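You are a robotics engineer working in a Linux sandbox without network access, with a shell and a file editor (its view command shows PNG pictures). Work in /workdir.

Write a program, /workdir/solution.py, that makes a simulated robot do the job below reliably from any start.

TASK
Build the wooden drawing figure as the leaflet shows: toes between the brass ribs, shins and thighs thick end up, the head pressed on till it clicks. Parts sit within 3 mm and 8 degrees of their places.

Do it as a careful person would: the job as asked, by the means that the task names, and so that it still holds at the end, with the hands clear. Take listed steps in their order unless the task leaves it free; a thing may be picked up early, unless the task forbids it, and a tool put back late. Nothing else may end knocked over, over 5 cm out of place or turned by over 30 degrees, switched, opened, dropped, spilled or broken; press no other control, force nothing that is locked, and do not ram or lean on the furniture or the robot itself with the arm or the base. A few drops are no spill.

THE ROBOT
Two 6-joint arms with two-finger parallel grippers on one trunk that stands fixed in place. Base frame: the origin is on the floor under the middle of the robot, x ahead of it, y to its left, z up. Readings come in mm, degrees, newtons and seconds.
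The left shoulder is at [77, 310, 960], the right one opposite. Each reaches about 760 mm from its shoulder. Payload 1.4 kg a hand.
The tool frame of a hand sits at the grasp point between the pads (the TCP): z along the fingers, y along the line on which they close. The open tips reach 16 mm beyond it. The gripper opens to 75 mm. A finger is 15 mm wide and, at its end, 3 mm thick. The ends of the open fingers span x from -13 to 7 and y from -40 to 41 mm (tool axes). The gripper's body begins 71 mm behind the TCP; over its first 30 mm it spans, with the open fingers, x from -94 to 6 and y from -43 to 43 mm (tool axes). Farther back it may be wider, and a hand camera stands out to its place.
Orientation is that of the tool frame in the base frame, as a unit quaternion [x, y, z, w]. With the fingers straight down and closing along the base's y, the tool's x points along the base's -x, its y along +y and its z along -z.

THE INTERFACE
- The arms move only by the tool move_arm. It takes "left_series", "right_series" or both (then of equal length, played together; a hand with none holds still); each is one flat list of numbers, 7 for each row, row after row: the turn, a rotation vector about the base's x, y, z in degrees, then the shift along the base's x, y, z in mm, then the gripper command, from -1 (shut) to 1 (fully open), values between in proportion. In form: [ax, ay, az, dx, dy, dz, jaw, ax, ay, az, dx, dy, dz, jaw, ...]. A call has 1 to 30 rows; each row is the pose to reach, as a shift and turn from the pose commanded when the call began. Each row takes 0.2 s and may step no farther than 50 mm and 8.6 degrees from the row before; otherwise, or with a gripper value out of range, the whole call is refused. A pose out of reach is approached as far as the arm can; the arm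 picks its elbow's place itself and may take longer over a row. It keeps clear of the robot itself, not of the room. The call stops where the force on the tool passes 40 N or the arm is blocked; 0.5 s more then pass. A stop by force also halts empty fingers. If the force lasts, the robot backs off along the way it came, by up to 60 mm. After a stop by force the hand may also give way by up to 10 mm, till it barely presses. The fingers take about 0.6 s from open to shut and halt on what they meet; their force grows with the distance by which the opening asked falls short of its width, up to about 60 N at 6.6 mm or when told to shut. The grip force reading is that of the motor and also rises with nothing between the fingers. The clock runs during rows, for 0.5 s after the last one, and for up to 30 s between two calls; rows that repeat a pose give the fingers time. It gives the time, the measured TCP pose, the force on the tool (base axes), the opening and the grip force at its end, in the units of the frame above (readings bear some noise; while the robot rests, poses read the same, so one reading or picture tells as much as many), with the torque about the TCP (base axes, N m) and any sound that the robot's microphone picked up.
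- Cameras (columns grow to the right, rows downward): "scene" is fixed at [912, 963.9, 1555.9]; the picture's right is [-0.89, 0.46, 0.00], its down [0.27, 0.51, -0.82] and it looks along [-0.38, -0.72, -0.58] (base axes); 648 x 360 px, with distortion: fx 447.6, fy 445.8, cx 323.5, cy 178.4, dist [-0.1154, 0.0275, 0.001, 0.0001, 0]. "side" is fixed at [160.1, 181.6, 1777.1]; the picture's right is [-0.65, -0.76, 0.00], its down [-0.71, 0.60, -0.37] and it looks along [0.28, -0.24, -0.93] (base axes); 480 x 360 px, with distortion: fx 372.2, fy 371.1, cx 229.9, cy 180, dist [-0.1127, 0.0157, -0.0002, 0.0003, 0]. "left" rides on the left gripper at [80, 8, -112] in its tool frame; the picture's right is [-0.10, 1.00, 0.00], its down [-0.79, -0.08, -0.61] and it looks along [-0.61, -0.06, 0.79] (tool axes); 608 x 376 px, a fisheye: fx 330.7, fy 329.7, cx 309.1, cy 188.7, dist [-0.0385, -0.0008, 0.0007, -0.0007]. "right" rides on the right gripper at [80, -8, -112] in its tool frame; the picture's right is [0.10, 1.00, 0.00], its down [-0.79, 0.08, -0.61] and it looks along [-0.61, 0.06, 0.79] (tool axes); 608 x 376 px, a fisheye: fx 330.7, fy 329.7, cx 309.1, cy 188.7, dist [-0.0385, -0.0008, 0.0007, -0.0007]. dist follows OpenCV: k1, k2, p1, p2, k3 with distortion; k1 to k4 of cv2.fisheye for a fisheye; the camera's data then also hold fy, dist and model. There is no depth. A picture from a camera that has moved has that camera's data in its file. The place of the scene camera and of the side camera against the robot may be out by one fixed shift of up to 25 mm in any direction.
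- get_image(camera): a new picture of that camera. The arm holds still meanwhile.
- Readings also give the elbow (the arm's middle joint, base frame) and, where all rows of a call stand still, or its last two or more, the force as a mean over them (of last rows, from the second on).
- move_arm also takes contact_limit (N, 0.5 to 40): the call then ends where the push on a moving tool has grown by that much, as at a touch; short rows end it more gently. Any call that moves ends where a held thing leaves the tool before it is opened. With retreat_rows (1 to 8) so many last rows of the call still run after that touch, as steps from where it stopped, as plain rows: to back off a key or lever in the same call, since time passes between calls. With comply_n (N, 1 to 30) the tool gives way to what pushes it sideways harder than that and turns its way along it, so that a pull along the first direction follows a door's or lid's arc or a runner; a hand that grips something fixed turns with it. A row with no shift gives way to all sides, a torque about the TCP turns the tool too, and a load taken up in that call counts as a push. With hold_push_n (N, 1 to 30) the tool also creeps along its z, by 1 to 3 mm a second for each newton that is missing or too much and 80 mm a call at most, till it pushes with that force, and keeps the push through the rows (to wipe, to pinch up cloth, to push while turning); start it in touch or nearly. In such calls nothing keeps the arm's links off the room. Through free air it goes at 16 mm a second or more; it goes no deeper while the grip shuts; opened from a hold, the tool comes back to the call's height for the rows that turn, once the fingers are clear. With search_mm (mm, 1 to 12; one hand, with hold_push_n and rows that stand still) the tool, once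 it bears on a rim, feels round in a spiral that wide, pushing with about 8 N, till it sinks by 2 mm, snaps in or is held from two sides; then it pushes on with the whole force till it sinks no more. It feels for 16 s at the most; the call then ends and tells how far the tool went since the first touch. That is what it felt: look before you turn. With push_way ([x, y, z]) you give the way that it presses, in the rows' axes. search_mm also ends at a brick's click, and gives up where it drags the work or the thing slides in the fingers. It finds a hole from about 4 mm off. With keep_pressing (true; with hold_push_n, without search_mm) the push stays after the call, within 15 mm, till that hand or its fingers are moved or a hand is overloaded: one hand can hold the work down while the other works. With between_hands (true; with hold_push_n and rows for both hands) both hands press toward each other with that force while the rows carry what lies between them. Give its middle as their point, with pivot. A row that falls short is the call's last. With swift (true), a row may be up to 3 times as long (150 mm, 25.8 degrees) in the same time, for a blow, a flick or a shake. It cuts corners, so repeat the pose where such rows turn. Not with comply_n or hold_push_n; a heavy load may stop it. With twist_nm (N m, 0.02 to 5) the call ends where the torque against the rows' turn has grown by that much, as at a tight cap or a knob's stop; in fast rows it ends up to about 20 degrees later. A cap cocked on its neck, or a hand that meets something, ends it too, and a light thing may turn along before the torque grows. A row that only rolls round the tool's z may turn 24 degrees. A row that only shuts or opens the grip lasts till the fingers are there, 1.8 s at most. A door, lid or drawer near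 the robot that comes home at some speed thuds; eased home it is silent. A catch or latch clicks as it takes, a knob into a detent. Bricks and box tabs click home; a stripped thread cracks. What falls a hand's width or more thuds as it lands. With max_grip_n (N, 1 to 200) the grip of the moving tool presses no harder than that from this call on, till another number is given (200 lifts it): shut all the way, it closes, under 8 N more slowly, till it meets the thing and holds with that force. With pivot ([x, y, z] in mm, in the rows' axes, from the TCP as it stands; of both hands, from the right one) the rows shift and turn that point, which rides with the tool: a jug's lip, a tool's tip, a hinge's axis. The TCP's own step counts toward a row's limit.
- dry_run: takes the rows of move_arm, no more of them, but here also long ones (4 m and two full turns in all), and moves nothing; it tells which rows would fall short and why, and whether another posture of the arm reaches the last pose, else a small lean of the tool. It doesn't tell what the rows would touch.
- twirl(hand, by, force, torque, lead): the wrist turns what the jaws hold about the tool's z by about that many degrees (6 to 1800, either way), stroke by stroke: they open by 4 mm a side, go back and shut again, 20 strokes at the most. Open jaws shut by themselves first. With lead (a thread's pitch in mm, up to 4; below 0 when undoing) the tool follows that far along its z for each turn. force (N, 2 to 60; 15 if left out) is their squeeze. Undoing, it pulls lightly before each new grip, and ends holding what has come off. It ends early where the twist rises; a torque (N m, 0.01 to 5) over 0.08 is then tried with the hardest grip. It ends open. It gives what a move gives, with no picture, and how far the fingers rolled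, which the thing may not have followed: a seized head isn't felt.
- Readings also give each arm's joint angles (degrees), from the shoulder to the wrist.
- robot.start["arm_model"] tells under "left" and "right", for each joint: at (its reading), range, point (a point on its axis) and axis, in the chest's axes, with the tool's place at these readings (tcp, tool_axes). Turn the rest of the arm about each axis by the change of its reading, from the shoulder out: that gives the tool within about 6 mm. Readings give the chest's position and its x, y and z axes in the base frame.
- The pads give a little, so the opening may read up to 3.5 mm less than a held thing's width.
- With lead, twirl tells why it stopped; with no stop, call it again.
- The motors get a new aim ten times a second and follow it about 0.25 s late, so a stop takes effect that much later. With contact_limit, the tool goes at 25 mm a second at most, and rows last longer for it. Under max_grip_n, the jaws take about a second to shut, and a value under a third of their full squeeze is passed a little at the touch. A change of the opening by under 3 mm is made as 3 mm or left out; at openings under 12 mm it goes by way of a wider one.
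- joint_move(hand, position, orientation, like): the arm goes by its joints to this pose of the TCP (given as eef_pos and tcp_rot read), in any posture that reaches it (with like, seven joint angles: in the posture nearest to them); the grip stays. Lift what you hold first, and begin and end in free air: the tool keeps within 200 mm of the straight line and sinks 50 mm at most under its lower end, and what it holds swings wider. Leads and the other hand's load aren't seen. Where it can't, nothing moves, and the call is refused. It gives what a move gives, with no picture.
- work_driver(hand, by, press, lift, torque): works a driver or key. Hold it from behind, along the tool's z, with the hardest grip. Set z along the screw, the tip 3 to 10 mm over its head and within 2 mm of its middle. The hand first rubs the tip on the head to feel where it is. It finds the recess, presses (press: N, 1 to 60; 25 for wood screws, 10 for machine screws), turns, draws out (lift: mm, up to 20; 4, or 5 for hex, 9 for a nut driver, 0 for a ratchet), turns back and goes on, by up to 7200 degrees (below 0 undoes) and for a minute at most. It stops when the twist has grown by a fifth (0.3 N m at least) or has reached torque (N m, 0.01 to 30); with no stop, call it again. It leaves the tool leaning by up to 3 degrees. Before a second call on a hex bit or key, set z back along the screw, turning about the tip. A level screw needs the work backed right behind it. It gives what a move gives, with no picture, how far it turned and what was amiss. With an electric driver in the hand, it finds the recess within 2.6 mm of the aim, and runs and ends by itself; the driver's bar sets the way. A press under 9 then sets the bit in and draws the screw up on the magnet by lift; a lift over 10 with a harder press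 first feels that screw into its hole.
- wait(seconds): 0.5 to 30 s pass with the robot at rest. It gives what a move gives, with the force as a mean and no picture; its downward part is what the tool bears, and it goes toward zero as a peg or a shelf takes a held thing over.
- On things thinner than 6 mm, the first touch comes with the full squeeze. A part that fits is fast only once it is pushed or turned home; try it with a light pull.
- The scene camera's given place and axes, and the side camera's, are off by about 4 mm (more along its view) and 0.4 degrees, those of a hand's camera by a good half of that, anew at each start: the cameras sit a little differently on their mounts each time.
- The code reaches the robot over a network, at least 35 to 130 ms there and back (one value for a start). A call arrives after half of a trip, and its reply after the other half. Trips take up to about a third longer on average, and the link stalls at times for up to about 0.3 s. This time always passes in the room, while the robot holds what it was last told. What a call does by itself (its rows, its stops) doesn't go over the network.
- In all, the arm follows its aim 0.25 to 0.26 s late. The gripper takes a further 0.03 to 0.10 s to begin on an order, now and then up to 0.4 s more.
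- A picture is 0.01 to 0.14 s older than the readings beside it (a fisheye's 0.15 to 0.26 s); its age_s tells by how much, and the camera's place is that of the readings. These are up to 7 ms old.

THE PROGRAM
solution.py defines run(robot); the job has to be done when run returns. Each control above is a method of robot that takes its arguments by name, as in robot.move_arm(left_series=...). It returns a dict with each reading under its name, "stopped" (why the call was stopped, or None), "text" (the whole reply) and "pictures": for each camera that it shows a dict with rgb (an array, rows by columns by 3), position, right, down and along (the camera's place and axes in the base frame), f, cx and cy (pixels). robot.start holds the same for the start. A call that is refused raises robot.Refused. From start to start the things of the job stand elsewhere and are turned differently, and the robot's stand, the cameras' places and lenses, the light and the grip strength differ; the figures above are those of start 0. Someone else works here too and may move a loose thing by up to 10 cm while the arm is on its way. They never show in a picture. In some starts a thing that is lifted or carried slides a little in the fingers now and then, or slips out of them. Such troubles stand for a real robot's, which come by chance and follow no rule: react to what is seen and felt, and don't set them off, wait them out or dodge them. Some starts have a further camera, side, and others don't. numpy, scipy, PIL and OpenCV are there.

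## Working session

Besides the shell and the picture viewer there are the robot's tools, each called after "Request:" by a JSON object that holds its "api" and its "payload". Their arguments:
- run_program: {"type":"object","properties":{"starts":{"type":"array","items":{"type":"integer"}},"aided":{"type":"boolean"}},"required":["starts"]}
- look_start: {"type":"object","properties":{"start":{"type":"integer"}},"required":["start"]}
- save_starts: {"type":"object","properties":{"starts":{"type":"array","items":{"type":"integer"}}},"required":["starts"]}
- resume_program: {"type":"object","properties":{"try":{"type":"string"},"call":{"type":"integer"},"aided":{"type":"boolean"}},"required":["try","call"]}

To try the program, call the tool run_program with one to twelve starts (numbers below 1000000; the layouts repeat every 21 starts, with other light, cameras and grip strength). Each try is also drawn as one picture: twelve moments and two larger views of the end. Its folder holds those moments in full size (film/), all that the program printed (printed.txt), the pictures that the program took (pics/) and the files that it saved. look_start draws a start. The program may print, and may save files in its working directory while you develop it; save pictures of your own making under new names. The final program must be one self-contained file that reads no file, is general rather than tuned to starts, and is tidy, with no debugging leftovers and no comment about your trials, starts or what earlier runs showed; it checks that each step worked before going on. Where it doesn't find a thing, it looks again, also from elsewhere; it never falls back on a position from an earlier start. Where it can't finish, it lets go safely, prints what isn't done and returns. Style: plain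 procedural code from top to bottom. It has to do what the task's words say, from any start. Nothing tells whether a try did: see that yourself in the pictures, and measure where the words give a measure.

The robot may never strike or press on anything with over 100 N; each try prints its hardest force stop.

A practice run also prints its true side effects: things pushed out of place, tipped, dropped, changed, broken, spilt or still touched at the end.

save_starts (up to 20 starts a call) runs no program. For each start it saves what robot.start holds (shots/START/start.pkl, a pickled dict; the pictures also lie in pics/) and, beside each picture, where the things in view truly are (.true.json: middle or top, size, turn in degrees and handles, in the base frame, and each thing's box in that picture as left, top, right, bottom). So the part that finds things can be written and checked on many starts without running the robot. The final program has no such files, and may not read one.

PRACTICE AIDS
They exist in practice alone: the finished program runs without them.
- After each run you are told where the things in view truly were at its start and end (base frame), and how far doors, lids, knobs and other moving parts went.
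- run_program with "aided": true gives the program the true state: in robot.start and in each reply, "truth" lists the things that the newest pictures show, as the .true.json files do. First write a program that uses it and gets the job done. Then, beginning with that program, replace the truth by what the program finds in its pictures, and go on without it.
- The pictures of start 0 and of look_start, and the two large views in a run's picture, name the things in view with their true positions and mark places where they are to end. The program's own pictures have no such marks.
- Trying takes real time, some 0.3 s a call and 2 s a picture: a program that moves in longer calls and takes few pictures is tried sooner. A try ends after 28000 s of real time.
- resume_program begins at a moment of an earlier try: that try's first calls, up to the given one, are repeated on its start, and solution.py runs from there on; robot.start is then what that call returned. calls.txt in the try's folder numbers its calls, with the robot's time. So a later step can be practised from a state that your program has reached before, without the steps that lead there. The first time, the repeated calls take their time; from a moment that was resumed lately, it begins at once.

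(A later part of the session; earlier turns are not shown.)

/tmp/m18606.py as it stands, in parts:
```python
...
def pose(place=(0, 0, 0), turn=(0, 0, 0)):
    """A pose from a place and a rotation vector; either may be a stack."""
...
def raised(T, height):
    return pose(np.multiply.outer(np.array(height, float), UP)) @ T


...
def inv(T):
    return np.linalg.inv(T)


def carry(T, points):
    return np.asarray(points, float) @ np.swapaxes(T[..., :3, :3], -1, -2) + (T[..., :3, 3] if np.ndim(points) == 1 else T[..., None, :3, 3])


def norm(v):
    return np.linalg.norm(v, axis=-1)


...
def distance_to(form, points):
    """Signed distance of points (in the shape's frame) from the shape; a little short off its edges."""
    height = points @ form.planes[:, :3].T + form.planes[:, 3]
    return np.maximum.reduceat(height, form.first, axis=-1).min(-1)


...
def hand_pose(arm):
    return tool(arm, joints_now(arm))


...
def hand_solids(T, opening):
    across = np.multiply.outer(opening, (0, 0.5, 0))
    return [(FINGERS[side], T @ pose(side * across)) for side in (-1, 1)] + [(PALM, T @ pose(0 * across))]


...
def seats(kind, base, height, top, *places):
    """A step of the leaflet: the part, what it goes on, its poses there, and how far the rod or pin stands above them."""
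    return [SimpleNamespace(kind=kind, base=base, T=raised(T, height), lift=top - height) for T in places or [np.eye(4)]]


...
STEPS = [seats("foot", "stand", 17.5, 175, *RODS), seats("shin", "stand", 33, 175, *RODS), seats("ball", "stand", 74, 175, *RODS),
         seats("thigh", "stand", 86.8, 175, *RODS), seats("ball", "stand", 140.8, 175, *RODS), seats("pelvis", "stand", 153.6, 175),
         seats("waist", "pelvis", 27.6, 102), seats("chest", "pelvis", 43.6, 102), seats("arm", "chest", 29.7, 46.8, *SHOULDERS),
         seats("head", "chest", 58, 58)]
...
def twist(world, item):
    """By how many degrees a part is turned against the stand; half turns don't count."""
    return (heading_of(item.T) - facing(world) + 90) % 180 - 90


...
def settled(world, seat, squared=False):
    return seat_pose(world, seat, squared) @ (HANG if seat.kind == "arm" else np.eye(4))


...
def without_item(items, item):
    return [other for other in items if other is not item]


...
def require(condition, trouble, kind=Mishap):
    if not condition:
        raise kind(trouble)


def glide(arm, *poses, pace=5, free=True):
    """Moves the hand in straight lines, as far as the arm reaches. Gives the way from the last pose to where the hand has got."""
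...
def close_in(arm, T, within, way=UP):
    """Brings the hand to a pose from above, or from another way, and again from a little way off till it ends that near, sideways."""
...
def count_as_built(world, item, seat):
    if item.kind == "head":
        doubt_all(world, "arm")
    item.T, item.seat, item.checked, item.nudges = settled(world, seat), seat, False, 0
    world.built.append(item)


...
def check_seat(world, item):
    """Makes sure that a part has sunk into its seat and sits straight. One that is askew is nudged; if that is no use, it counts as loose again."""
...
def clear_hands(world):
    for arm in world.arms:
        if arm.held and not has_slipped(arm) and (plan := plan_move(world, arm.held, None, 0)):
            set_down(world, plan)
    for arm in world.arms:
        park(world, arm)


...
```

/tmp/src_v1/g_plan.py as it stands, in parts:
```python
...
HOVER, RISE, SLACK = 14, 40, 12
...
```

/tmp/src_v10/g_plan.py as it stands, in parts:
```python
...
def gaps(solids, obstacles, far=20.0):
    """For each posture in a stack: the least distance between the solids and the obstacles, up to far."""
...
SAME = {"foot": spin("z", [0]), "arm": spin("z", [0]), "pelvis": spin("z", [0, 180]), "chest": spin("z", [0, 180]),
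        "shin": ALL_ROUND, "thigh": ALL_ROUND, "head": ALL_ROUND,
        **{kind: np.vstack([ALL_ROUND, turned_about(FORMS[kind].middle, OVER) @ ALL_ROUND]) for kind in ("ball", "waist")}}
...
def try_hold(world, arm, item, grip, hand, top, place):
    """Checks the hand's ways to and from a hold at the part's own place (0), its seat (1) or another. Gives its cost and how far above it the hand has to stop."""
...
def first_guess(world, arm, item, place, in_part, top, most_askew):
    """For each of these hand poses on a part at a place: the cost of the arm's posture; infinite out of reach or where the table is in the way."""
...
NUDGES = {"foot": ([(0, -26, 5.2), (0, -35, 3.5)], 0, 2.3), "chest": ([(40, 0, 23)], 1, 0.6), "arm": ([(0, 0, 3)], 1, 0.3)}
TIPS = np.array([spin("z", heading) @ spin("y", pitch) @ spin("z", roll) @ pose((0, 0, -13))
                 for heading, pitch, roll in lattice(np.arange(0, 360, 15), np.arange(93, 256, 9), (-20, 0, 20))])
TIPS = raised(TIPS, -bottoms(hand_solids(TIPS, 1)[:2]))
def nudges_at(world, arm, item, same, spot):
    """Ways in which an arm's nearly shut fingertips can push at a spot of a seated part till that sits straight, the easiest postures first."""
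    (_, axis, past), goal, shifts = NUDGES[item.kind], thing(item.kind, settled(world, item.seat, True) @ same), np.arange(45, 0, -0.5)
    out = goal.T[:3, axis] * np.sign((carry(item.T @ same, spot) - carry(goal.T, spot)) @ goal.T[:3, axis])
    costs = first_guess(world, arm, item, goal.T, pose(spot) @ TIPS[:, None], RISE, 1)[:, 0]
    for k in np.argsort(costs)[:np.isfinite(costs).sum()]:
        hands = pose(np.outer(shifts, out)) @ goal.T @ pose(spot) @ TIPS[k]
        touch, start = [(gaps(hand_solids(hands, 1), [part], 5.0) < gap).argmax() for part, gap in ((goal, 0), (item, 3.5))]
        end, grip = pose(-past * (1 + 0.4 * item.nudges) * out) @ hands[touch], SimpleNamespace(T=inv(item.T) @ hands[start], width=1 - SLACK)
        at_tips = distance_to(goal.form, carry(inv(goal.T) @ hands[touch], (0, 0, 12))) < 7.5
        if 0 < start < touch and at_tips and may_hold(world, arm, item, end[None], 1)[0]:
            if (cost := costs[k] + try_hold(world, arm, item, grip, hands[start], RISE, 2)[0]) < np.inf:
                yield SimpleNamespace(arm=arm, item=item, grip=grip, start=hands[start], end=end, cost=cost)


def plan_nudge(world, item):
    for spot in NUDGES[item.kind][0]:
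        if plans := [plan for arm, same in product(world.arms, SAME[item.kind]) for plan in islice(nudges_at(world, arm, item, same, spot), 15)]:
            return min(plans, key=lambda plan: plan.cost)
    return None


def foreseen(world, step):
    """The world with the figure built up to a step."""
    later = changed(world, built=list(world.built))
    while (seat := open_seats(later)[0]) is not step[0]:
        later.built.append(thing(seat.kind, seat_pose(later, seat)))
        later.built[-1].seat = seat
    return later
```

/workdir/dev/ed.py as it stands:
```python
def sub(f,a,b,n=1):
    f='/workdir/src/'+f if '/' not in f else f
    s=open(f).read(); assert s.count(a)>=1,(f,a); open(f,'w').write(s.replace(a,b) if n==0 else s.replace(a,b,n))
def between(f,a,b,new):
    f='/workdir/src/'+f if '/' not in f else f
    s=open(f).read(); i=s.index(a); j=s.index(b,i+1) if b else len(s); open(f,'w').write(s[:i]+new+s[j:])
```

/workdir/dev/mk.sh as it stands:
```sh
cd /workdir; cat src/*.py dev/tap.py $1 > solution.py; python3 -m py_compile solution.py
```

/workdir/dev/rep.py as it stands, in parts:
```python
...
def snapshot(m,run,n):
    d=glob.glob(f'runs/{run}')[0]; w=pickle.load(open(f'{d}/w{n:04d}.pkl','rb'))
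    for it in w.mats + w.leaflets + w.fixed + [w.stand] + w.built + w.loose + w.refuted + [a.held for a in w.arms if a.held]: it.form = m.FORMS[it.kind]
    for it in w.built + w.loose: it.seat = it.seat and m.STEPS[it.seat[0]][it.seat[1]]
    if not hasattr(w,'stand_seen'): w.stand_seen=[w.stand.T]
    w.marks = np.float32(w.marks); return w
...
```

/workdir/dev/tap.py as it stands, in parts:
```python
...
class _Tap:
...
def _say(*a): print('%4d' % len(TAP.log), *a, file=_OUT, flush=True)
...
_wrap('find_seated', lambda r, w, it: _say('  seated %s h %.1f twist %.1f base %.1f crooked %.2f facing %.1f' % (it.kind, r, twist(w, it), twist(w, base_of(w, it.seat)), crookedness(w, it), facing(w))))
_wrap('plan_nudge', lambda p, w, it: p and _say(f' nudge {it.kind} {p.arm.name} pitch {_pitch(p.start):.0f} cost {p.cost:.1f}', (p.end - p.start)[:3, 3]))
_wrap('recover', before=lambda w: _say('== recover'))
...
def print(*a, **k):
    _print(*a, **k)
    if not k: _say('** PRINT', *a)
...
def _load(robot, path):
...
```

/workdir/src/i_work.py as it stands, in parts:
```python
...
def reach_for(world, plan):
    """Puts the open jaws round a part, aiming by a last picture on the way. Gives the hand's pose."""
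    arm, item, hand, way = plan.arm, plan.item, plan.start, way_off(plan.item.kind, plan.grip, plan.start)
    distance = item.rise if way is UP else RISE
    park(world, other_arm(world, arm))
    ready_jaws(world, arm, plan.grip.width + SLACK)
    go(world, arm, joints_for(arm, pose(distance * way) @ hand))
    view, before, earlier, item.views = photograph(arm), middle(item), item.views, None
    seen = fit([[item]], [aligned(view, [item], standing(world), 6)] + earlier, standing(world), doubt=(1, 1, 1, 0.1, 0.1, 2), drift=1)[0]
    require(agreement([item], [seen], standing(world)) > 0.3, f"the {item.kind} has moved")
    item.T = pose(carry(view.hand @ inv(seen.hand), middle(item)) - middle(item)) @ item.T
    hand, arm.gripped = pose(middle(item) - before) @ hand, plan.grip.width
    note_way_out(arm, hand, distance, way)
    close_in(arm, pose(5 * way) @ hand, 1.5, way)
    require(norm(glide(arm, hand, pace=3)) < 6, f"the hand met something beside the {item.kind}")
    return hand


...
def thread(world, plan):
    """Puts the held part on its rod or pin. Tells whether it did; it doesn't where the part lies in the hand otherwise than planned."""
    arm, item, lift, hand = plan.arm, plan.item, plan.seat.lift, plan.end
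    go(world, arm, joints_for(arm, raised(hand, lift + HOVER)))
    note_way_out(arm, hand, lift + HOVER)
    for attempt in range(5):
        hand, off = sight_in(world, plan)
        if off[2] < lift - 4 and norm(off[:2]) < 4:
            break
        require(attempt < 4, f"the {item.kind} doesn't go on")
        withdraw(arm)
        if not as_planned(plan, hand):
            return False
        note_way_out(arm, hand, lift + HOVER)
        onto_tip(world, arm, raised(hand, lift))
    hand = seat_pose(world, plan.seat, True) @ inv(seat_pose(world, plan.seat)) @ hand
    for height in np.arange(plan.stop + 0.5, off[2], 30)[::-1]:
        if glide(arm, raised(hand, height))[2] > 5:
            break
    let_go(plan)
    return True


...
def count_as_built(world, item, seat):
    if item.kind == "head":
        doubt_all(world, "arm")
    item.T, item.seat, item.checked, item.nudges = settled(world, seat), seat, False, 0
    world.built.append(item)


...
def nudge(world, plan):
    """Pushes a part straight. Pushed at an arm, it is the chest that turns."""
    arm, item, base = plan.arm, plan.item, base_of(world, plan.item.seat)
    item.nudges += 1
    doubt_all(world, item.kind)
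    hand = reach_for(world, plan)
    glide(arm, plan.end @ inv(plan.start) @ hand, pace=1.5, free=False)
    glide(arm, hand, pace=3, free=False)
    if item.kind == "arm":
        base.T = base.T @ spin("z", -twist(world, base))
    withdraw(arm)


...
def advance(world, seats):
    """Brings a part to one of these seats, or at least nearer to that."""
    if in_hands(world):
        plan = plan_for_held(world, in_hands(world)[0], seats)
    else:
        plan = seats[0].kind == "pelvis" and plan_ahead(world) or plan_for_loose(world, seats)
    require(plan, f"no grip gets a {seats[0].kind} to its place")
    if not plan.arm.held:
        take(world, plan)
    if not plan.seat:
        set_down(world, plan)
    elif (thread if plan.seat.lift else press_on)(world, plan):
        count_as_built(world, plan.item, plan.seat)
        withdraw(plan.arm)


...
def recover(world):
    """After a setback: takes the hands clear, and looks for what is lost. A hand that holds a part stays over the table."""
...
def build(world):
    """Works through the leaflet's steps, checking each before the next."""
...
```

```bash
cd /workdir && cat dev/x1.py; sed -n 140,251p src/a_geom.py; cat src/c_survey.py
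```

```text
def _aimed(world, arm, point, eye_dir, far):
    P = pose(point) @ STANCES; q = joints_for(arm, P); ok = freedom(arm, q) > 4; q = q[ok]
    eyes = (P[ok] @ arm.mount)[:, :3, 3] - point
    q = q[np.argsort(angle(eyes, np.array(eye_dir, float)) + 0.2 * np.abs(norm(eyes) - far))][:120]
    q = q[travel_room(world, arm, q) > 12]
    go(world, arm, *q[:5]); return photograph(arm)
def run(robot):
    global TAP
    TAP = _Tap(robot); t = _time.time(); V = []
    try:
        world = _load(TAP, '/workdir/runs/023_start5/wend.pkl')
        world.built = world.built[:-1]; seat = STEPS[-1][0]
        plan = choose(world, [seat])
        take(world, plan)
        arm = plan.arm; helper = other_arm(world, arm); item = plan.item
        H = pose((380, 20, 1040)) @ spin('z', 45) @ spin('y', 180 - 75) @ spin('z', [-60, 60])
        H = H[np.argmin((H @ item.in_hand)[:, 1, 2])]
        go(world, arm, joints_for(arm, H))
        V.append(photograph(arm)); T = hand_pose(arm) @ item.in_hand
        V.append(_aimed(world, helper, T[:3, 3], -T[:3, 2], 175)); _pickle.dump(T, open('T.pkl', 'wb'))
        park(world, helper)
        go(world, arm, joints_for(arm, raised(plan.end, HOVER)))
        for k in range(3):
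            goal = sight_in(world, arm, seat); hand = goal @ inv(item.in_hand)
            if k and norm((item.T - goal)[:2, 3]) < 0.8: break
            come_down(arm, raised(hand, 3), 0.7)
        glide(arm, raised(hand, -1), pace=3)
        V.append(_aimed(world, helper, goal[:3, 3], (-1, 0.5, 0), 175))
        rest = arm.aim; f0 = 0
        for f in (3, 6, 10, 15, 20, 25, 30):
            bear_down(arm, rest, goal[:3, 3], np.r_[np.linspace(f0, f, 5), f, f, f]); f0 = f; r = arm.reply
            _say(f, (hand_pose(arm) - hand)[:3, 3], turn_of(hand_pose(arm) @ inv(hand)), r.get(arm.name + '_mean force'), arm.width)
            V.append(photograph(helper))
            if 'click' in r['text']: break
        bear_down(arm, rest, goal[:3, 3], np.r_[np.linspace(f0, 0, 10), 0, 0])
        V.append(photograph(helper))
        arm.way_out = hand[2, 3] + 40; let_go(arm, 26.8)
        V.append(photograph(helper))
        park(world, helper); park(world, arm)
    except Exception: _say(_tb.format_exc()); print(_tb.format_exc()[-300:])
    _pickle.dump([{k: x for k, x in vars(v).items() if k in ('rgb', 'T', 'hand', 'width', 'f', 'centre', 'dist', 'free')} for v in V], open('views.pkl', 'wb'))
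    _pickle.dump(_slim(world), open('wend.pkl', 'wb'))
    _pickle.dump(TAP.log, open('log.pkl', 'wb')); _say('real %.0f cpu %.0f' % (_time.time() - t, _time.process_time()), {k: round(v) for k, v in _CPU.items()})
# ---------------------------------------------------------------- cameras and edge fitting

def through_lens(view, points):
    x, y, z = np.moveaxis(points, -1, 0)
    r = np.sqrt(x * x + y * y) + 1e-9
    t = np.minimum(np.arctan2(r, z), 1.5)
    (k1, k2, k3, k4), (fx, fy), (cx, cy), square = list(view.dist), view.f.tolist(), view.centre.tolist(), t * t
    s = t * (1 + square * (k1 + square * (k2 + square * (k3 + square * k4)))) / r
    return np.stack([x * s * fx + cx, y * s * fy + cy], -1)


def project(view, points):
    return through_lens(view, (points - view.T[:3, 3]) @ view.T[:3, :3])


def bearings(view, pixels):
    m = (pixels - view.centre) / view.f
    r = norm(m) + 1e-9
    t, k = r, view.dist
    for _ in range(8):
        t = r / (1 + t ** 2 * (k[0] + t ** 2 * (k[1] + t ** 2 * (k[2] + t ** 2 * k[3]))))
    return np.concatenate([m * (np.sin(t) / r)[..., None], np.cos(t)[..., None]], -1)


def sample(image, pixels):
    count = pixels.size // 2
    padded = np.zeros((count // 512 + 1, 512, 2), np.float32)
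    padded.reshape(-1, 2)[:count] = pixels.reshape(-1, 2)
    values = cv2.remap(image, padded, None, cv2.INTER_LINEAR)
    return values.reshape(padded.size // 2, -1)[:count].reshape(pixels.shape[:-1] + image.shape[2:])


def tones(rgb):
    """Log brightness and two log colour ratios, so that exposure and colour cast only add a constant."""
    logs = np.log(cv2.GaussianBlur(rgb.astype(np.float32), (0, 0), 0.7) + 25)
    return cv2.transform(logs, np.array([[0.33, 0.34, 0.33], [1.3, -1.3, 0], [0.65, 0.65, -1.3]]))


def edges_seen(form, eye):
    ray = eye - form.points
    f1, f2 = (ray * form.n1).sum(1), (ray * form.n2).sum(1)
    chosen = np.flatnonzero((f1 * f2 < 0) | form.sharp & (np.minimum(f1, f2) > 0.15 * norm(eye - form.middle)))
    return chosen[~hidden_by(form, form.points[chosen], eye, -0.25)] if len(form.first) > 1 else chosen


def in_sight(points, eyes, blockers):
    """Which points are seen from their eyes. A blocker is a shape, its pose and a margin."""
    eyes, shown = np.broadcast_to(eyes, points.shape), np.ones(len(points), bool)
    middles, way = np.array([carry(T, form.middle) for form, T, _ in blockers]).reshape(-1, 1, 3), eyes - points
    misses = norm(points + way * np.clip(((middles - points) * way).sum(-1) / (way * way).sum(1), 0, 1)[..., None] - middles)
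    for (form, T, margin), miss in zip(blockers, misses):
        near = shown & (miss < form.radius + margin)
        if near.any():
            shown[near] = ~hidden_by(form, carry(inv(T), points[near]), carry(inv(T), eyes[near]), margin)
    return shown


def outline(form, T, view, blockers=()):
    """The edge samples that a view shows: points, pixels, normals in the picture and lengths in pixels."""
    chosen = edges_seen(form, carry(inv(T), view.T[:3, 3]))
    points = carry(T, form.points[chosen])
    pixels = project(view, points)
    along = project(view, points + form.along[chosen] @ T[:3, :3].T) - pixels
    shown = (norm(along) > 0.3) & (pixels > 4).all(1) & (pixels < np.array(view.tones.shape[1::-1]) - 5).all(1)
    shown[shown] = in_sight(points[shown], view.T[:3, 3], blockers)
    return points[shown], pixels[shown], unit(along[shown, ::-1] * (1, -1)), norm(along)[shown]


def edge_profiles(view, pixels, normals, reach):
    """Edge strength along each normal, at half-pixel steps."""
    steps = np.arange(-2 * reach - 1, 2 * reach + 2) / 2
    line = pixels[:, None] + steps[:, None] * normals[:, None]
    sideways = normals[:, None, ::-1] * (1, -1)
    colours = sum(sample(view.tones, line + k * sideways) for k in (-1, 0, 1)) / 3
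    return steps[1:-1], norm(colours[:, 2:] - colours[:, :-2])


def nearest_edges(view, pixels, normals, spread):
    """Offset along the normal, and weight, of the likeliest edge near each sample."""
    steps, strength = edge_profiles(view, pixels, normals, int(2 * spread + 1.5))
    before, here, after = strength[:, :-2], strength[:, 1:-1], strength[:, 2:]
    offsets = steps[1:-1] + 0.25 * np.clip((after - before) / np.maximum(2 * here - before - after, 1e-6), -1, 1)
    weights = ((here >= before) & (here > after)) * here ** 2 / (here ** 2 + 0.06 ** 2) * np.exp(-0.5 * (offsets / spread) ** 2)
    best = (np.arange(len(pixels)), weights.argmax(1))
    return offsets[best], weights[best]


def edge_field(shades):
    """Edges as complex numbers of twice their normal's angle, near 1 in size where they are clear."""
    slope = cv2.Sobel(shades, -1, 1, 0, scale=0.125) + 1j * cv2.Sobel(shades, -1, 0, 1, scale=0.125)
    power = cv2.dilate((np.abs(slope) ** 2).sum(2), np.ones((5, 5)))
    field = (slope ** 2).sum(2) / (power + 0.025 ** 2)
    return np.dstack([field.real, field.imag]).astype(np.float32)


def edge_match(field, pixels, normals):
    nx, ny = np.moveaxis(normals, -1, 0)
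    values = sample(field, pixels)
    return values[..., 0] * (nx * nx - ny * ny) + values[..., 1] * 2 * nx * ny


def pixel_rates(view, points, normals):
    """Pixels along each normal for a millimetre of shift along x, y and z."""
    return ((project(view, points + 0.01 * np.eye(3)[:, None]) - project(view, points)) * normals).sum(-1).T / 0.01


def blurred(image, sigma):
    return cv2.GaussianBlur(image, (0, 0), sigma)


def lattice(*axes):
    return np.stack(np.meshgrid(*axes, indexing="ij"), -1).reshape(-1, len(axes))


# ---------------------------------------------------------------- the hand's shape, pictures and self-calibration

def finger(side):
    stations = [box(xs, (0, side * thick), [z]) for z, xs, thick in [(16, (-4.5, 6), 2.3), (0, (-18, 6.3), 5.3), (-25, (-37, 6), 13), (-60, (-89, 8.5), 26)]]
    return shape([np.vstack(stations[:3]), np.vstack(stations[2:])], step=3, crisp=False)


FINGERS = {side: finger(side) for side in (-1, 1)}
PALM = shape([box((-100, 9), (-48, 48), (-90, -58)), lathe((-190, 32), (-90, 32), at=(-44, 0, 0), sides=8)], step=6)
CAMERA = shape([box((-12, 12), (-12, 12), (-23, 1)), np.vstack([box((-6, 6), [0], (-18, -4)), box((-14, 14), [70], (36, 50))])], step=5)  # in its own frame
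FINGER_RIM = np.array([(-34.9, 0, -28.7), (-22.7, 0, -8.7), (-11.4, 0, 7.3), (-3.7, 0, 14.8), (4.7, 0.3, 16),
                       (5.7, 2.6, 17), (5.7, 5.3, 3.3), (5.7, 7.2, -8.7), (5.7, 13.5, -24.7)])


def hand_solids(T, opening):
    across = np.multiply.outer(opening, (0, 0.5, 0))
    return [(FINGERS[side], T @ pose(side * across)) for side in (-1, 1)] + [(PALM, T @ pose(0 * across))]


def photograph(arm):
    take_readings(arm, arm.robot.wait(seconds=0.5))
    picture = arm.robot.get_image(camera=arm.name)["pictures"][arm.name]
    T = tool(arm.nominal, arm.read)
    T[:3, :3] = Rotation.from_matrix(np.transpose([picture[k] for k in ("right", "down", "along")])).as_matrix() @ camera_mount(arm.side)[:3, :3].T
    shades = tones(picture["rgb"])
    view = SimpleNamespace(arm=arm, read=joints_for(arm.nominal, T), slack=-PLAY * arm.way, width=arm.width, rgb=picture["rgb"], tones=shades, edges=edge_field(shades),
                           fields={}, known=[], other_hand=[], f=np.array([picture["f"], picture["fy"]]), centre=np.array([picture["cx"], picture["cy"]]), dist=picture["dist"])
    place_view(view)
    view.free = open_pixels(view)
    return view


def place_view(view, jitter=0):
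    view.joints = view.read + bend(view.arm, view.read) + view.slack + jitter
    view.hand = tool(view.arm, view.joints)
    view.T = view.hand @ view.arm.mount


def open_pixels(view):
    """The mask of the pixels that the camera's own hand leaves free."""
    height, width = view.rgb.shape[:2]
    pixels = np.stack(np.meshgrid(np.arange(1.5, width, 4), np.arange(1.5, height, 4)), -1)
    far = carry(view.arm.mount, 400 * bearings(view, pixels).reshape(-1, 3))
    hidden = (norm(pixels - view.centre) > 325).ravel()
    for form, T in hand_solids(np.eye(4), view.width):
        hidden |= hidden_by(form, carry(inv(T), far), carry(inv(T), view.arm.mount[:3, 3]), 3)
    return cv2.resize(np.uint8(~hidden).reshape(pixels.shape[:2]), (width, height), interpolation=cv2.INTER_NEAREST)


def find_mount(arm, views):
    """Shifts the camera on the hand till the fingers' outline lies where its pictures show it."""
    lens = SimpleNamespace(T=arm.mount, f=views[0].f, centre=views[0].centre, dist=views[0].dist)
    rim = np.vstack([np.linspace(a, b, 7)[1:-1] for a, b in zip(FINGER_RIM, FINGER_RIM[1:])]) + (0, views[0].width / 2, 0)
    rim, along = [np.vstack([v, v * (1, -1, 1)]) for v in (rim, np.repeat(unit(np.diff(FINGER_RIM, axis=0)), 5, 0))]
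    normals = unit((project(lens, rim + along) - project(lens, rim))[:, ::-1] * (1, -1))
    shifts = lattice(*[np.arange(-12, 12.1, 0.75)] * 3)
    field = blurred(np.mean([view.edges for view in views], 0), 1.5)
    shift = shifts[np.argmax([edge_match(field, project(lens, rim + some), normals).sum(1) for some in np.split(shifts[:, None], 33)])]
    for spread in (2, 1.5, 1, 1):
        offsets, weights = np.median([nearest_edges(view, project(lens, rim + shift), normals, spread) for view in views], 0)
        rates = pixel_rates(lens, rim + shift, normals)
        shift = shift + np.linalg.solve(rates.T * weights @ rates, rates.T * weights @ offsets)
    arm.mount = pose(-shift) @ arm.mount


def matches(a, b):
    likeness = a.marks @ b.marks.T
    i, j = np.arange(len(likeness)), likeness.argmax(1)
    second, best = np.sqrt(2.00001 - 2 * np.partition(likeness, -2, axis=1)[:, -2:]).T
    across = unit(np.cross(b.T[:3, 3] - a.T[:3, 3], a.rays @ a.T[:3, :3].T))
    good = (likeness.argmax(0)[j] == i) & (best < 0.8 * second) & (np.abs((across * (b.rays[j] @ b.T[:3, :3].T)).sum(1)) < 0.2)
    i, j = i[good], j[good]
    agreed = cv2.findEssentialMat(a.rays[i, :2] / a.rays[i, 2:], b.rays[j, :2] / b.rays[j, 2:], np.eye(3), cv2.RANSAC, 0.99, 0.004)[1] if len(i) > 15 else None
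    return np.c_[i, j][agreed.ravel() > 0] if agreed is not None and agreed.sum() >= 15 else np.zeros((0, 2), int)


def landmarks(views):
    """Features seen in three views or more. For each sighting: the view, the landmark and the ray."""
    for view in views:
        spots, marks = cv2.SIFT_create(contrastThreshold=0.015).detectAndCompute(cv2.cvtColor(view.rgb, cv2.COLOR_RGB2GRAY), view.free)
        view.marks, view.rays = np.sqrt(marks / marks.sum(1, keepdims=True)), bearings(view, np.array([spot.pt for spot in spots]) - 0.25)
    first = np.cumsum([0] + [len(view.rays) for view in views])
    pairs = np.vstack([matches(a, b) + first[[m, n]] for m, a in enumerate(views) for n, b in enumerate(views[:m]) if a.T[:3, 2] @ b.T[:3, 2] > 0.5])
    track = sparse.csgraph.connected_components(sparse.coo_matrix((np.ones(len(pairs)), pairs.T), shape=(first[-1],) * 2), directed=False)[1]
    seen_in = np.repeat(np.arange(len(views)), np.diff(first))
    count = np.bincount(track)
    good = ((count >= 3) & (count == np.bincount(np.unique(np.c_[track, seen_in], axis=0)[:, 0])))[track]
    return seen_in[good], np.unique(track[good], return_inverse=True)[1], np.vstack([view.rays for view in views])[good]


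def blocks(values, columns):
    return sparse.bsr_matrix((values, columns, np.arange(len(values) + 1))).tocsr()


def summed(values, groups):
    total = np.zeros((groups.max() + 1,) + values.shape[1:])
    np.add.at(total, groups, values)
    return total


def calibrate(arms, views):
    """Bundle adjustment of the joints' offsets and flex, the cameras' aim and the shoulders' places. Gives the error left, in pixels."""
    for arm in arms:
        find_mount(arm, [view for view in views if view.arm is arm])
    for view in views:
        view.free = open_pixels(view)
    seen_in, mark, rays = landmarks(views)
    fixings = [(arm.base, arm.mount) for arm in arms]
    spread = np.r_[np.tile(np.r_[1, 1, 3, 3, 3, 3, 0.3 * FLEX + 1e-4, 0.25, 0.25, 0.25, 8, 8, 8], 2), np.full(6 * len(views), 0.05)]
    x, places = np.zeros(len(spread)), None
    for turn in range(20):
        for arm, (base, mount), own in zip(arms, fixings, x[:36].reshape(2, 18)):
            arm.offsets, arm.flex, arm.mount, arm.base = own[:6], FLEX + own[6:12], pose(turn=own[12:15]) @ mount, pose(own[15:]) @ base
        rates = np.zeros((len(views), 6, len(x)))
        for k, view in enumerate(views):
            place_view(view, x[36 + 6 * k:42 + 6 * k])
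            twists, axes = levers(links(view.arm, view.joints), view.T[:3, 3]), view.hand[:3, :3].T
            swings = np.c_[np.cross(axes, view.T[:3, 3] - view.hand[:3, 3]) * np.pi / 180, axes]
            own = 18 * (view.arm is arms[1])
            rates[k, :, own:own + 18] = np.vstack([twists, twists * loads(view.arm, view.read)[:, None], swings, np.eye(3, 6)]).T
            rates[k, :, 36 + 6 * k:42 + 6 * k] = twists.T
        rates = rates.reshape(-1, len(x))
        cameras = np.array([view.T for view in views])[seen_in]
        eyes, seen = cameras[:, :3, 3], (cameras[:, :3, :3] @ rays[..., None])[..., 0]
        if places is None:
            across = 1.0001 * np.eye(3) - seen[:, :, None] * seen[:, None]
            places = np.linalg.solve(summed(across, mark), summed(across @ (eyes + 1000 * seen)[..., None], mark))[..., 0]
        way, far = unit(places[mark] - eyes), norm(places[mark] - eyes)
        errors = norm(way - seen) * views[0].f[0]
        weights = 800 / np.hypot(1, errors / max(0.7, 25 * 0.65 ** turn))
        by_place = (np.eye(3) - way[:, :, None] * way[:, None]) * (weights / far)[:, None, None]
        by_camera = np.concatenate([-by_place, np.cross(np.eye(3), seen[:, None]) * np.radians(weights)[:, None, None]], 2)
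        A, B, misfit = blocks(by_place, mark), blocks(by_camera, seen_in), ((way - seen) * weights[:, None]).ravel()
        slack = blocks(np.linalg.inv(summed(by_place @ by_place + np.eye(3) * 10 / far[:, None, None] ** 2, mark)), np.arange(len(places)))
        B.resize(A.shape[0], len(rates))
        shared = B.T @ A @ slack
        normal = rates.T @ (B.T @ B - shared @ (A.T @ B)).toarray() @ rates + np.diag(spread ** -2)
        change = -np.linalg.solve(normal, rates.T @ (B.T @ misfit - shared @ (A.T @ misfit)) + x / spread ** 2)
        x = x + change
        places = places - (slack @ (A.T @ (misfit + B @ (rates @ change)))).reshape(-1, 3)
    return np.median(errors)


HOME = np.array([50, 0, 100, 70, 0, 0.0])
SURVEY = np.array([(34, 6, 104, 54, 34, 61), (-5, 9, 98, 52, 13, 12), (-21, 13, 101, 37, 42, 52), (-33, 9, 109, 14, 8, 9),
                   (-32, -34, 130, 63, -2, -23), (-26, -16, 121, 64, 1, -24), (-25, 11, 102, 66, -24, 101), (-35, 44, 40, 74, 11, 49),
                   (-24, 48, 37, 79, -1, 7), (-17, 43, 39, 82, 10, 50), (19, 44, 40, 83, -2, 66), (26, 36, 53, 76, 6, 101),
                   (63, 9, 97, 79, 34, 83), (60, 8, 96, 78, 16, 62)])


def for_side(arm, q):
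    """A posture of the left arm, mirrored for the right one."""
    return q * np.array([arm.side, 1, 1, 1, arm.side, arm.side])


def survey(arms):
    """Pictures of the whole table from well above it, with both hands."""
    views = []
    for arm in arms:
        follow(arm, [for_side(arm, HOME)])
    for arm in arms:
        for q in SURVEY:
            follow(arm, [for_side(arm, q)])
            views.append(photograph(arm))
        follow(arm, [for_side(arm, HOME)])
    return views
```

```bash
cd /workdir && cat > /tmp/e1.py <<'EOF'
import sys; sys.path[:0]=['dev']
from ed import *
sub('i_work.py','''    close_in(arm, pose(5 * way) @ hand, 1.5, way)
    require(norm(glide(arm, hand, pace=3)) < 6, f"the hand met something beside the {item.kind}")
    return hand
''','''    for within in (3, 4, 6):
        close_in(arm, pose(5 * way) @ hand, 1.5, way)
        miss = norm(glide(arm, hand, pace=3))
        require(miss < 6, f"the hand met something beside the {item.kind}")
        if miss < within:
            return hand
''')
sub('i_work.py','''        if glide(arm, raised(hand, height))[2] > 5:
            break
''','''        if glide(arm, raised(hand, height))[2] > 5:
            glide(arm, raised(hand_pose(arm), 1))
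            break
''')
sub('i_work.py','''    hand = reach_for(world, plan)
    glide(arm, plan.end @ inv(plan.start) @ hand, pace=1.5, free=False)
    glide(arm, hand, pace=3, free=False)
''','''    hand = reach_for(world, plan)
    for T in plan.stroke @ inv(plan.start) @ hand:
        glide(arm, T, pace=1.5, free=False)
''')
sub('g_plan.py','start=hands[start], end=end, cost=cost)','start=hands[start], stroke=np.array([end, hands[start]]), cost=cost)')
between('g_plan.py','def plan_nudge','def foreseen','''def drags_at(world, arm, item):
    """Ways in which the fingertips can press on a seated foot's toe and drag it straight, for when they don't fit in beside it."""
    spot = np.array([0, -25, 9.2])
    shift = pose((carry(settled(world, item.seat, True), spot) - carry(item.T, spot)) * (1.2, 1.2, 0))
    costs = first_guess(world, arm, item, item.T, pose(spot) @ TIPS[:, None], RISE, 1)[:, 0]
    for k in np.argsort(costs)[:np.isfinite(costs).sum()]:
        touch = item.T @ pose(spot) @ TIPS[k]
        start, pressed = raised(touch, (4, -4 - 2 * item.nudges))
        grip = SimpleNamespace(T=inv(item.T) @ start, width=1 - SLACK)
        if distance_to(item.form, carry(inv(item.T) @ touch, (0, 0, 15))) < 4 and gaps(hand_solids(touch[None], 1), [item])[0] > -0.5:
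            if (cost := costs[k] + sum(try_hold(world, arm, item, grip, hand, RISE, 2)[0] for hand in (touch, shift @ touch))) < np.inf:
                yield SimpleNamespace(arm=arm, item=item, grip=grip, start=start, stroke=np.array([pressed, shift @ pressed, shift @ start]), cost=cost)


def plan_nudge(world, item):
    searches = [[nudges_at(world, arm, item, same, spot) for arm, same in product(world.arms, SAME[item.kind])] for spot in NUDGES[item.kind][0]]
    for ways in searches + [[drags_at(world, arm, item) for arm in world.arms if item.kind == "foot"]]:
        if plans := [plan for way in ways for plan in islice(way, 15)]:
            return min(plans, key=lambda plan: plan.cost)
    return None


''')
sub('/workdir/dev/tap.py',"(p.end - p.start)[:3, 3]))","(p.stroke - p.start)[:, :3, 3].tolist() and (p.stroke - p.start)[:, :3, 3].ravel()))")
EOF
python3 /tmp/e1.py && cat > dev/nw.py <<'EOF'
import sys; sys.path[:0]=['dev']
from rep import *
m=build()
w=snapshot(m,'042_start67',230)
for a in w.arms: a.came_by=[]
f=[i for i in w.loose if i.seat][0]; w.loose=m.without_item(w.loose,f); w.built.append(f); print(m.twist(w,f))
for sb in (0,3):
    w.setbacks=sb; t=time.time(); p=m.plan_nudge(w,f); print(sb,p and (p.arm.name,round(p.cost,1),p.start[:3,2],p.start[:3,1],(p.stroke-p.start)[:,:3,3]),round(time.time()-t,1),flush=True)
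EOF
python3 dev/nw.py
```

```text
38.970316625381656
0 ('right', np.float64(0.4), array([ 0.34, -0.45, -0.82]), array([-0.73, -0.68,  0.07]), array([[ 0.  ,  0.  , -8.  ],
       [ 3.03, 19.92, -8.  ],
       [ 3.03, 19.92,  0.  ]])) 24.9
3 ('left', np.float64(5.6), array([ 0.25, -0.74, -0.63]), array([ 0.82,  0.51, -0.27]), array([[10.7 , 21.82,  0.  ],
       [ 0.  ,  0.  ,  0.  ]])) 20.0
```

```bash
cd /workdir && cat > dev/x2.py <<'EOF'

def run(robot):
    global TAP
    TAP = _Tap(robot); t = _time.time()
    try:
        world = _load(TAP, '/workdir/runs/042_start67/w0230.pkl'); world.setbacks = 0
        for a in world.arms: a.came_by = []
        f = [i for i in world.loose if i.seat][0]; world.loose = without_item(world.loose, f); count_as_built(world, f, f.seat)
        for _ in range(8):
            if unchecked := [item for item in world.built if not item.checked]:
                check_seat(world, unchecked[-1])
        clear_hands(world)
    except Exception: _say(_tb.format_exc()); print(_tb.format_exc()[-300:])
    _pickle.dump(TAP.log, open('log.pkl', 'wb')); _say('real %.0f cpu %.0f' % (_time.time() - t, _time.process_time()), {k: round(v) for k, v in _CPU.items()})
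EOF
sh dev/mk.sh dev/x2.py
```

```text
(no output)
```

Request:
{"api": "resume_program", "payload": {"try": "042_start67", "call": 230}}

```text
start 67: the program ran to its end; ended at 802 s after 81 calls; force stops 0; side effects: none; picture: runs/043_start67/film.png
truly, at the start (base frame, mm): figure stand middle [465.0, -86.0, 817.0], turned -116.0 degrees; wooden foot middle [282.0, -224.0, 738.0], turned -43.0 degrees; wooden foot middle [452.0, 33.0, 742.0], turned 91.0 degrees; wooden shin middle [361.0, 144.0, 759.0], turned -93.0 degrees; wooden shin middle [447.0, 243.0, 759.0], turned 11.0 degrees; small joint ball middle [469.0, 86.0, 745.0], turned 8.0 degrees; small joint ball middle [415.0, 318.0, 739.0], turned 137.0 degrees; wooden thigh middle [500.0, 136.0, 766.0], turned -93.0 degrees; wooden thigh middle [364.0, 204.0, 766.0], turned -93.0 degrees; small joint ball middle [341.0, -66.0, 736.0], turned 70.0 degrees; small joint ball middle [327.0, 135.0, 745.0], turned -85.0 degrees; wooden pelvis middle [279.0, -370.0, 781.0], turned -172.0 degrees; large waist ball middle [294.0, -152.0, 738.0], turned -124.0 degrees; wooden chest middle [362.0, -382.0, 768.0], turned 118.0 degrees; wooden arm middle [490.0, -382.0, 811.0], turned -90.0 degrees; wooden arm middle [490.0, -328.0, 811.0], turned 90.0 degrees
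truly, at the end (base frame, mm): figure stand middle [465.0, -86.0, 817.0], turned -116.0 degrees; wooden foot middle [446.0, -97.0, 756.0], turned -115.0 degrees; wooden foot middle [460.0, -70.0, 759.0], turned -91.0 degrees; wooden shin middle [361.0, 144.0, 759.0], turned -93.0 degrees; wooden shin middle [447.0, 243.0, 759.0], turned 11.0 degrees; small joint ball middle [469.0, 86.0, 745.0], turned 8.0 degrees; small joint ball middle [415.0, 318.0, 739.0], turned 137.0 degrees; wooden thigh middle [500.0, 136.0, 766.0], turned -93.0 degrees; wooden thigh middle [364.0, 204.0, 766.0], turned -93.0 degrees; small joint ball middle [341.0, -66.0, 736.0], turned 70.0 degrees; small joint ball middle [327.0, 135.0, 745.0], turned -85.0 degrees; wooden pelvis middle [279.0, -370.0, 781.0], turned -172.0 degrees; large waist ball middle [294.0, -152.0, 738.0], turned -124.0 degrees; wooden chest middle [362.0, -382.0, 768.0], turned 118.0 degrees; wooden arm middle [490.0, -382.0, 811.0], turned -90.0 degrees; wooden arm middle [490.0, -328.0, 811.0], turned 90.0 degrees
reach_for
    require(agreement([item], [seen], standing(world)) > 0.3, f"the {item.kind} has moved")
    ~~~~~~~^^^^^^^^^^^^^^^^^^^^^^^^^^^^^^^^^^^^^^^^^^^^^^^^^^^^^^^^^^^^^^^^^^^^^^^^^^^^^^^^
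  File "solution.py", line 1396, in require
    raise kind(trouble)
<run_path>.Mishap: the foot has moved
```

```bash
cd /workdir; cut -c1-200 runs/043_start67/trace.txt | head -90; ls runs/043_start67/*.jpg
```

```text
   9   fit_figure stand conf 0.59 [460.3 -87.  726.7] tilt 0.2 hd -115.1 [61, 57]
   9   find_seated foot conf 0.62 [467.3 -70.2 745.5] tilt 6.0 hd -77.2 [64, 56]
  15   fit_figure stand conf 0.61 [461.  -87.  726.7] tilt 0.2 hd -115.2 [61, 57, 62, 62]
  15   find_seated foot conf 0.53 [468.2 -70.3 746.1] tilt 4.9 hd -77.2 [54, 50]
  15   seated foot h 1.8 twist 38.7 base 0.8 crooked 8.61 facing -115.9
  15  nudge foot right pitch -36 cost 0.4 [ 0.   0.  -8.   1.6 18.8 -8.   1.6 18.8  0. ]
  20   reach_for foot conf 0.57 [468.1 -70.3 746.1] tilt 4.9 hd -77.1 [57]
  22    glide to z 790.0 miss [ 0.  -0.1  0.2]
  23    glide to z 786.0 miss [-0.9 -0.3 -1.3]
  24    glide to z 782.0 miss [1.1 1.9 1.6]
  25    glide to z 790.0 miss [-0.2 -0.4  0.1]
  26    glide to z 786.0 miss [-0.2 -0.8  0. ]
  27    glide to z 782.0 miss [1.6 1.6 0.7]
  28    glide to z 790.0 miss [0.5 0.1 0.9]
  29    glide to z 786.0 miss [-0.8 -1.3 -0.9]
  30    glide to z 782.0 miss [ 1.2  0.5 -1.2]
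  31    glide to z 777.0 miss [0.7 0.1 1.8]
  32    glide to z 769.0 miss [ 1.2 -0.2  4.2]
  33    glide to z 769.0 miss [-0.3 -0.9  1.1]
  34    glide to z 777.0 miss [ 1.  -0.   2.4]
  35    glide to z 947.1 miss [-0.5 -0.3  0.4]
  35   NUDGED foot
  42   fit_figure stand conf 0.58 [461.5 -86.7 727. ] tilt 0.2 hd -114.7 [56, 59]
  42   find_seated foot conf 0.60 [467.7 -71.2 743.7] tilt 10.7 hd -82.4 [68, 43]
  48   fit_figure stand conf 0.61 [461.4 -86.1 726.4] tilt 0.2 hd -115.4 [56, 63, 61, 64]
  48   find_seated foot conf 0.55 [468.7 -70.8 745.9] tilt 7.3 hd -83.4 [54, 54]
  48   seated foot h 2.1 twist 32.4 base 0.4 crooked 7.14 facing -115.8
  48  nudge foot right pitch -29 cost 0.4 [  0.    0.  -10.    2.7  16.9 -10.    2.7  16.9   0. ]
  53   reach_for foot conf 0.56 [468.6 -70.9 746. ] tilt 7.3 hd -83.8 [56]
  55    glide to z 790.6 miss [1.3 0.9 1. ]
  56    glide to z 786.6 miss [-1.1 -0.6 -1.1]
  57    glide to z 782.6 miss [-0.   0.3 -0.6]
  58    glide to z 777.6 miss [0.3 0.9 1.5]
  59    glide to z 767.6 miss [-0.9 -1.2  5.2]
  60    glide to z 767.6 miss [ 0.3 -1.1  1.2]
  61    glide to z 777.6 miss [0.9 0.8 1.2]
  62    glide to z 947.7 miss [-0.7 -1.  -0.9]
  62   NUDGED foot
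  70   fit_figure stand conf 0.59 [461.4 -86.5 726.5] tilt 0.4 hd -114.7 [59, 59]
  70   find_seated foot conf 0.61 [469.3 -71.1 746. ] tilt 6.0 hd -91.5 [66, 54]
  76   fit_figure stand conf 0.62 [461.4 -86.7 726.6] tilt 0.1 hd -114.4 [59, 61, 61, 65]
  76   find_seated foot conf 0.59 [469.1 -71.4 746.4] tilt 6.7 hd -91.1 [50, 65]
  76   seated foot h 2.3 twist 24.5 base 1.2 crooked 5.40 facing -115.6
  76  nudge foot left pitch 51 cost 1.6 [ 8.9 18.6  0.   0.   0.   0. ]
  82   reach_for foot conf 0.00 [468.9 -71.3 746.6] tilt 6.7 hd -91.1 [0]
  82 Traceback (most recent call last):
  File "solution.py", line 2102, in run
    check_seat(world, unchecked[-1])
    ~~~~~~~~~~^^^^^^^^^^^^^^^^^^^^^^
  File "solution.py", line 2018, in g
    try: r = f(*a, **k)
             ~^^^^^^^^^
  File "solution.py", line 1790, in check_seat
    nudge(world, plan)
    ~~~~~^^^^^^^^^^^^^
  File "solution.py", line 1759, in nudge
    hand = reach_for(world, plan)
  File "solution.py", line 1604, in reach_for
    require(agreement([item], [seen], standing(world)) > 0.3, f"the {item.kind} has moved")
    ~~~~~~~^^^^^^^^^^^^^^^^^^^^^^^^^^^^^^^^^^^^^^^^^^^^^^^^^^^^^^^^^^^^^^^^^^^^^^^^^^^^^^^^
  File "solution.py", line 1396, in require
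    raise kind(trouble)
<run_path>.Mishap: the foot has moved

  82 ** PRINT reach_for
    require(agreement([item], [seen], standing(world)) > 0.3, f"the {item.kind} has moved")
    ~~~~~~~^^^^^^^^^^^^^^^^^^^^^^^^^^^^^^^^^^^^^^^^^^^^^^^^^^^^^^^^^^^^^^^^^^^^^^^^^^^^^^^^
  File "solution.py", line 1396, in require
    raise kind(trouble)
<run_path>.Mishap: the foot has moved

  82 real 172 cpu 84 {'route': 4, 'photograph': 1, 'look': 6, 'fit': 1, 'agreement': 0, 'search': 1, 'find_seated': 9, 'plan_nudge': 71, 'glide': 0, 'check_seat': 82}
runs/043_start67/v0009_find_seated_foot.jpg
runs/043_start67/v0015_find_seated_foot.jpg
runs/043_start67/v0020_reach_for_foot.jpg
runs/043_start67/v0042_find_seated_foot.jpg
runs/043_start67/v0048_find_seated_foot.jpg
runs/043_start67/v0053_reach_for_foot.jpg
runs/043_start67/v0070_find_seated_foot.jpg
runs/043_start67/v0076_find_seated_foot.jpg
runs/043_start67/v0082_reach_for_foot.jpg
```

```bash
cd /workdir && cat > /tmp/e2.py <<'EOF'
import sys; sys.path[:0]=['dev']
from ed import *
sub('g_plan.py','(4, -4 - 2 * item.nudges)','(4, -7 - 2 * item.nudges)')
sub('i_work.py','''    item.T, item.seat, item.checked, item.nudges = settled(world, seat), seat, False, 0
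    world.built.append(item)
''','''    item.T, item.seat, item.checked, item.nudges, item.rise = settled(world, seat), seat, False, 0, RISE
    world.loose, world.built = without_item(world.loose, item), world.built + [item]
''')
sub('i_work.py','''    require(plan, f"no grip gets a {seats[0].kind} to its place")
''','''    for item in [item for item in world.loose if item.seat and not plan]:
        count_as_built(world, item, item.seat)
    require(plan, f"no grip gets a {seats[0].kind} to its place")
''')
EOF
python3 /tmp/e2.py; cat > dev/x2.py <<'EOF'

def run(robot):
    global TAP
    TAP = _Tap(robot); t = _time.time()
    try:
        world = _load(TAP, '/workdir/runs/042_start67/w0230.pkl')
        for a in world.arms: a.came_by = []
        STEPS[1:] = []
        for n in range(6):
            try:
                if n: recover(world)
                build(world)
                break
            except Mishap as trouble:
                print("Setback:", trouble)
                world.setbacks += 1
        clear_hands(world)
    except Exception: _say(_tb.format_exc()); print(_tb.format_exc()[-300:])
    _pickle.dump(TAP.log, open('log.pkl', 'wb')); _say('real %.0f cpu %.0f' % (_time.time() - t, _time.process_time()), {k: round(v) for k, v in _CPU.items()})
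EOF
sh dev/mk.sh dev/x2.py; cat src/f_find.py | sed -n 95,203p
```

```text
    changes = stand.T @ spin("z", turns) @ inv(world.stand.T)
    scores = evidence("ribs", changes @ world.stand.T, views, 0.8) + sum(evidence(item.kind, changes @ item.T, views, 0.8) for item in group[1:])
    moved = [thing(item.kind, changes[scores.argmax()] @ item.T) for item in group]
    fit([moved], views, doubt=(3, 3, 3, 0.5, 0.5, 3), drift=0.7)
    if agreement(moved, views, []) > 1.15 * agreement(group, views, []):
        for item, found in zip(group, moved):
            item.T = found.T
        world.stand_seen = [world.stand.T]


def surface(world, places):
    """The height of the table, the mat or the stand's plate under each place."""
    points = np.insert(places[..., :2], 2, world.table + 4, -1)
    on_mat = np.any([distance_to(mat.form, carry(inv(mat.T), points)) < 0 for mat in world.mats], 0)
    return world.table + np.where(norm((points - world.stand.T[:3, 3])[..., :2]) < 63, 17.5, 9 * on_mat)


def standing_out(world, views):
    """A map, 2 mm a cell, of where something small differs from its surroundings."""
    def contrast(view, pixels):
        return sample(np.clip(norm(view.tones - tones(cv2.medianBlur(view.rgb, 51))) / 0.25 - 0.2, 0, 1), pixels)

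    grid = table_grid(2)
    marks, out = mosaic(views, 2, surface(world, grid) + 6, contrast)[..., 0], norm(grid - world.stand.T[:2, 3])
    for leaflet in [leaflet for leaflet in world.leaflets if leaflet.T[0, 0] > 0 or not world.setbacks]:
        marks[distance_to(leaflet.form, (grid - leaflet.T[:2, 3]) @ leaflet.T[:2, :3] * (1, 1, 0) + UP) < 3] = 0
    return marks * ((out > 68) | (out < 58) & (world.setbacks > 0))


def disc(cells):
    return cv2.getStructuringElement(cv2.MORPH_ELLIPSE, (cells, cells))


def blobs(world, size):
    marks = cv2.morphologyEx(world.marks, cv2.MORPH_OPEN, disc(7))
    spots = table_grid(2)[tuple(peaks(blurred(marks, size / 2) - 0.6 * blurred(marks, 1.5 * size) - (marks < 0.2), 7, 300).T)]
    spots = spots[spots[:, 0] < max(leaflet.T[0, 3] for leaflet in world.leaflets)][:50]
    return np.c_[spots, surface(world, spots)]


def best_views(views, point, count):
    """The views that show a point largest."""
    ranked = sorted(views, key=lambda view: norm(view.T[:3, 3] - point))
    return [view for view in ranked if sample(view.free, project(view, point + 10 * np.eye(3))).all()][:count]


def on_floor(form, turns):
    """Poses of a shape, turned in these ways, with its lowest point at the height 0 and its middle above the origin."""
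    return pose(np.c_[-carry(turns, form.middle)[:, :2], -carry(turns, form.corners)[..., 2].min(1)]) @ turns


@cache
def lying(kind):
    yaws = np.arange(0, 360, 6 if kind == "arm" else 18)
    return on_floor(FORMS[kind], np.vstack([spin("z", yaws if any(tilt) or kind not in ROUND else [0]) @ pose(turn=tilt) for tilt in RESTS[kind]]))


def overlap(a, b):
    """How deep two things seem to be in each other."""
    return -min(distance_to(p.form, carry(inv(p.T) @ q.T, np.vstack([q.form.cloud, q.form.middle]))).min() for p, q in ((a, b), (b, a)))


def lowest(item):
    return carry(item.T, item.form.corners)[:, 2].min()


def resting(world, kind, place, steps):
    """Poses in which a part may rest at these steps from a place, grouped by how it is turned."""
    levels = np.unique(surface(world, place[:2] + lattice((-12, 12), (-12, 12))))
    places = lattice(place[0] + steps, place[1] + steps, levels)
    return pose(places) @ lying(kind)[:, None]


def find_parts(world, views, kinds, known):
    """Tries each kind of part at each blob and where such a part was before, and keeps the best fits that don't overlap."""
    views, candidates, found = without(views, world.mats + known), [], []
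    for kind in sorted(set(kinds)):
        size, reach, step = (10, 15, 5) if kind in ("arm", "foot") else (10, 18, 6) if kind in BASES else (5, 6, 3)
        steps, lengthwise = np.arange(-reach, reach + 1, step), raised(np.eye(4), (-30, 0, 30) if kind == "arm" else [0])[:, None, None]
        before = [item for item in world.loose if item.kind == kind] + (world.fixed if kind in RACKS else [])
        spots = [(item.T[:3, 3], item.T @ spin("z", [[0], [180]])) for item in before]
        spots += [(spot, np.vstack(resting(world, kind, spot, steps) @ lengthwise)) for spot in blobs(world, size)]
        spots = [(poses, near, 3 + sum(view.f[0] / norm(view.T[:3, 3] - spot) for view in near)) for spot, poses in spots if len(near := best_views(views, spot, 8)) > 3]
        rough = [evidence(kind, poses.reshape(-1, 4, 4), near[:5], 2).max() / scale for poses, near, scale in spots]
        for k in np.argsort(rough)[::-1][:10 + 5 * (kinds.count(kind) + min(world.setbacks, 3))]:
            poses, near, scale = spots[k]
            item = thing(kind, search(kind, poses, near, 2, 2 if kind in RACKS else 9, keep=6))
            if world.table - 5 < lowest(item) < max(surface(world, middle(item)), world.table + 9) + 5:
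                doubts = sum(other.kind == kind and norm(middle(other) - middle(item)) < 12 for other in world.refuted)
                candidates.append((evidence(kind, item.T[None], near, 0.8)[0] / scale * 0.5 ** doubts, item))
    for score, item in sorted(candidates, key=lambda entry: -entry[0]):
        item.score = score
        if score > 0 and all(overlap(item, other) < 2.5 for other in found + known):
            found.append(item)
    return found


def take_stock(world, views):
    """Finds the stand, the rack and the parts that are still on the table."""
    find_stand(world, views[len(views) // 2:])
    world.marks, stuck = standing_out(world, views), [item for item in world.loose if item.seat]
    placed, known = [item.kind for item in world.built + stuck + in_hands(world)], world.leaflets + [world.stand] + world.built + stuck
    kinds = [kind for kind in set(KIT) for _ in range(KIT.count(kind) - placed.count(kind))]
    found = find_parts(world, views, [kind for kind in kinds if kind != "arm"] + list(RACKS[:kinds.count("arm") + 1]), known)
    racks = [item for item in found if item.kind in RACKS][:1]
    world.fixed = [thing("holder", rack.T) for rack in racks] or world.fixed
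    arms = [thing("arm", rack.T @ T) for rack in racks for T in ON_RACK[:RACKS.index(rack.kind)]]
    found = arms + found + find_parts(world, views, ["arm"] * (kinds.count("arm") - len(arms)), known + world.fixed + arms)
    world.loose = stuck + [item for kind in sorted(set(kinds)) for item in [item for item in found if item.kind == kind][:kinds.count(kind)]]
```

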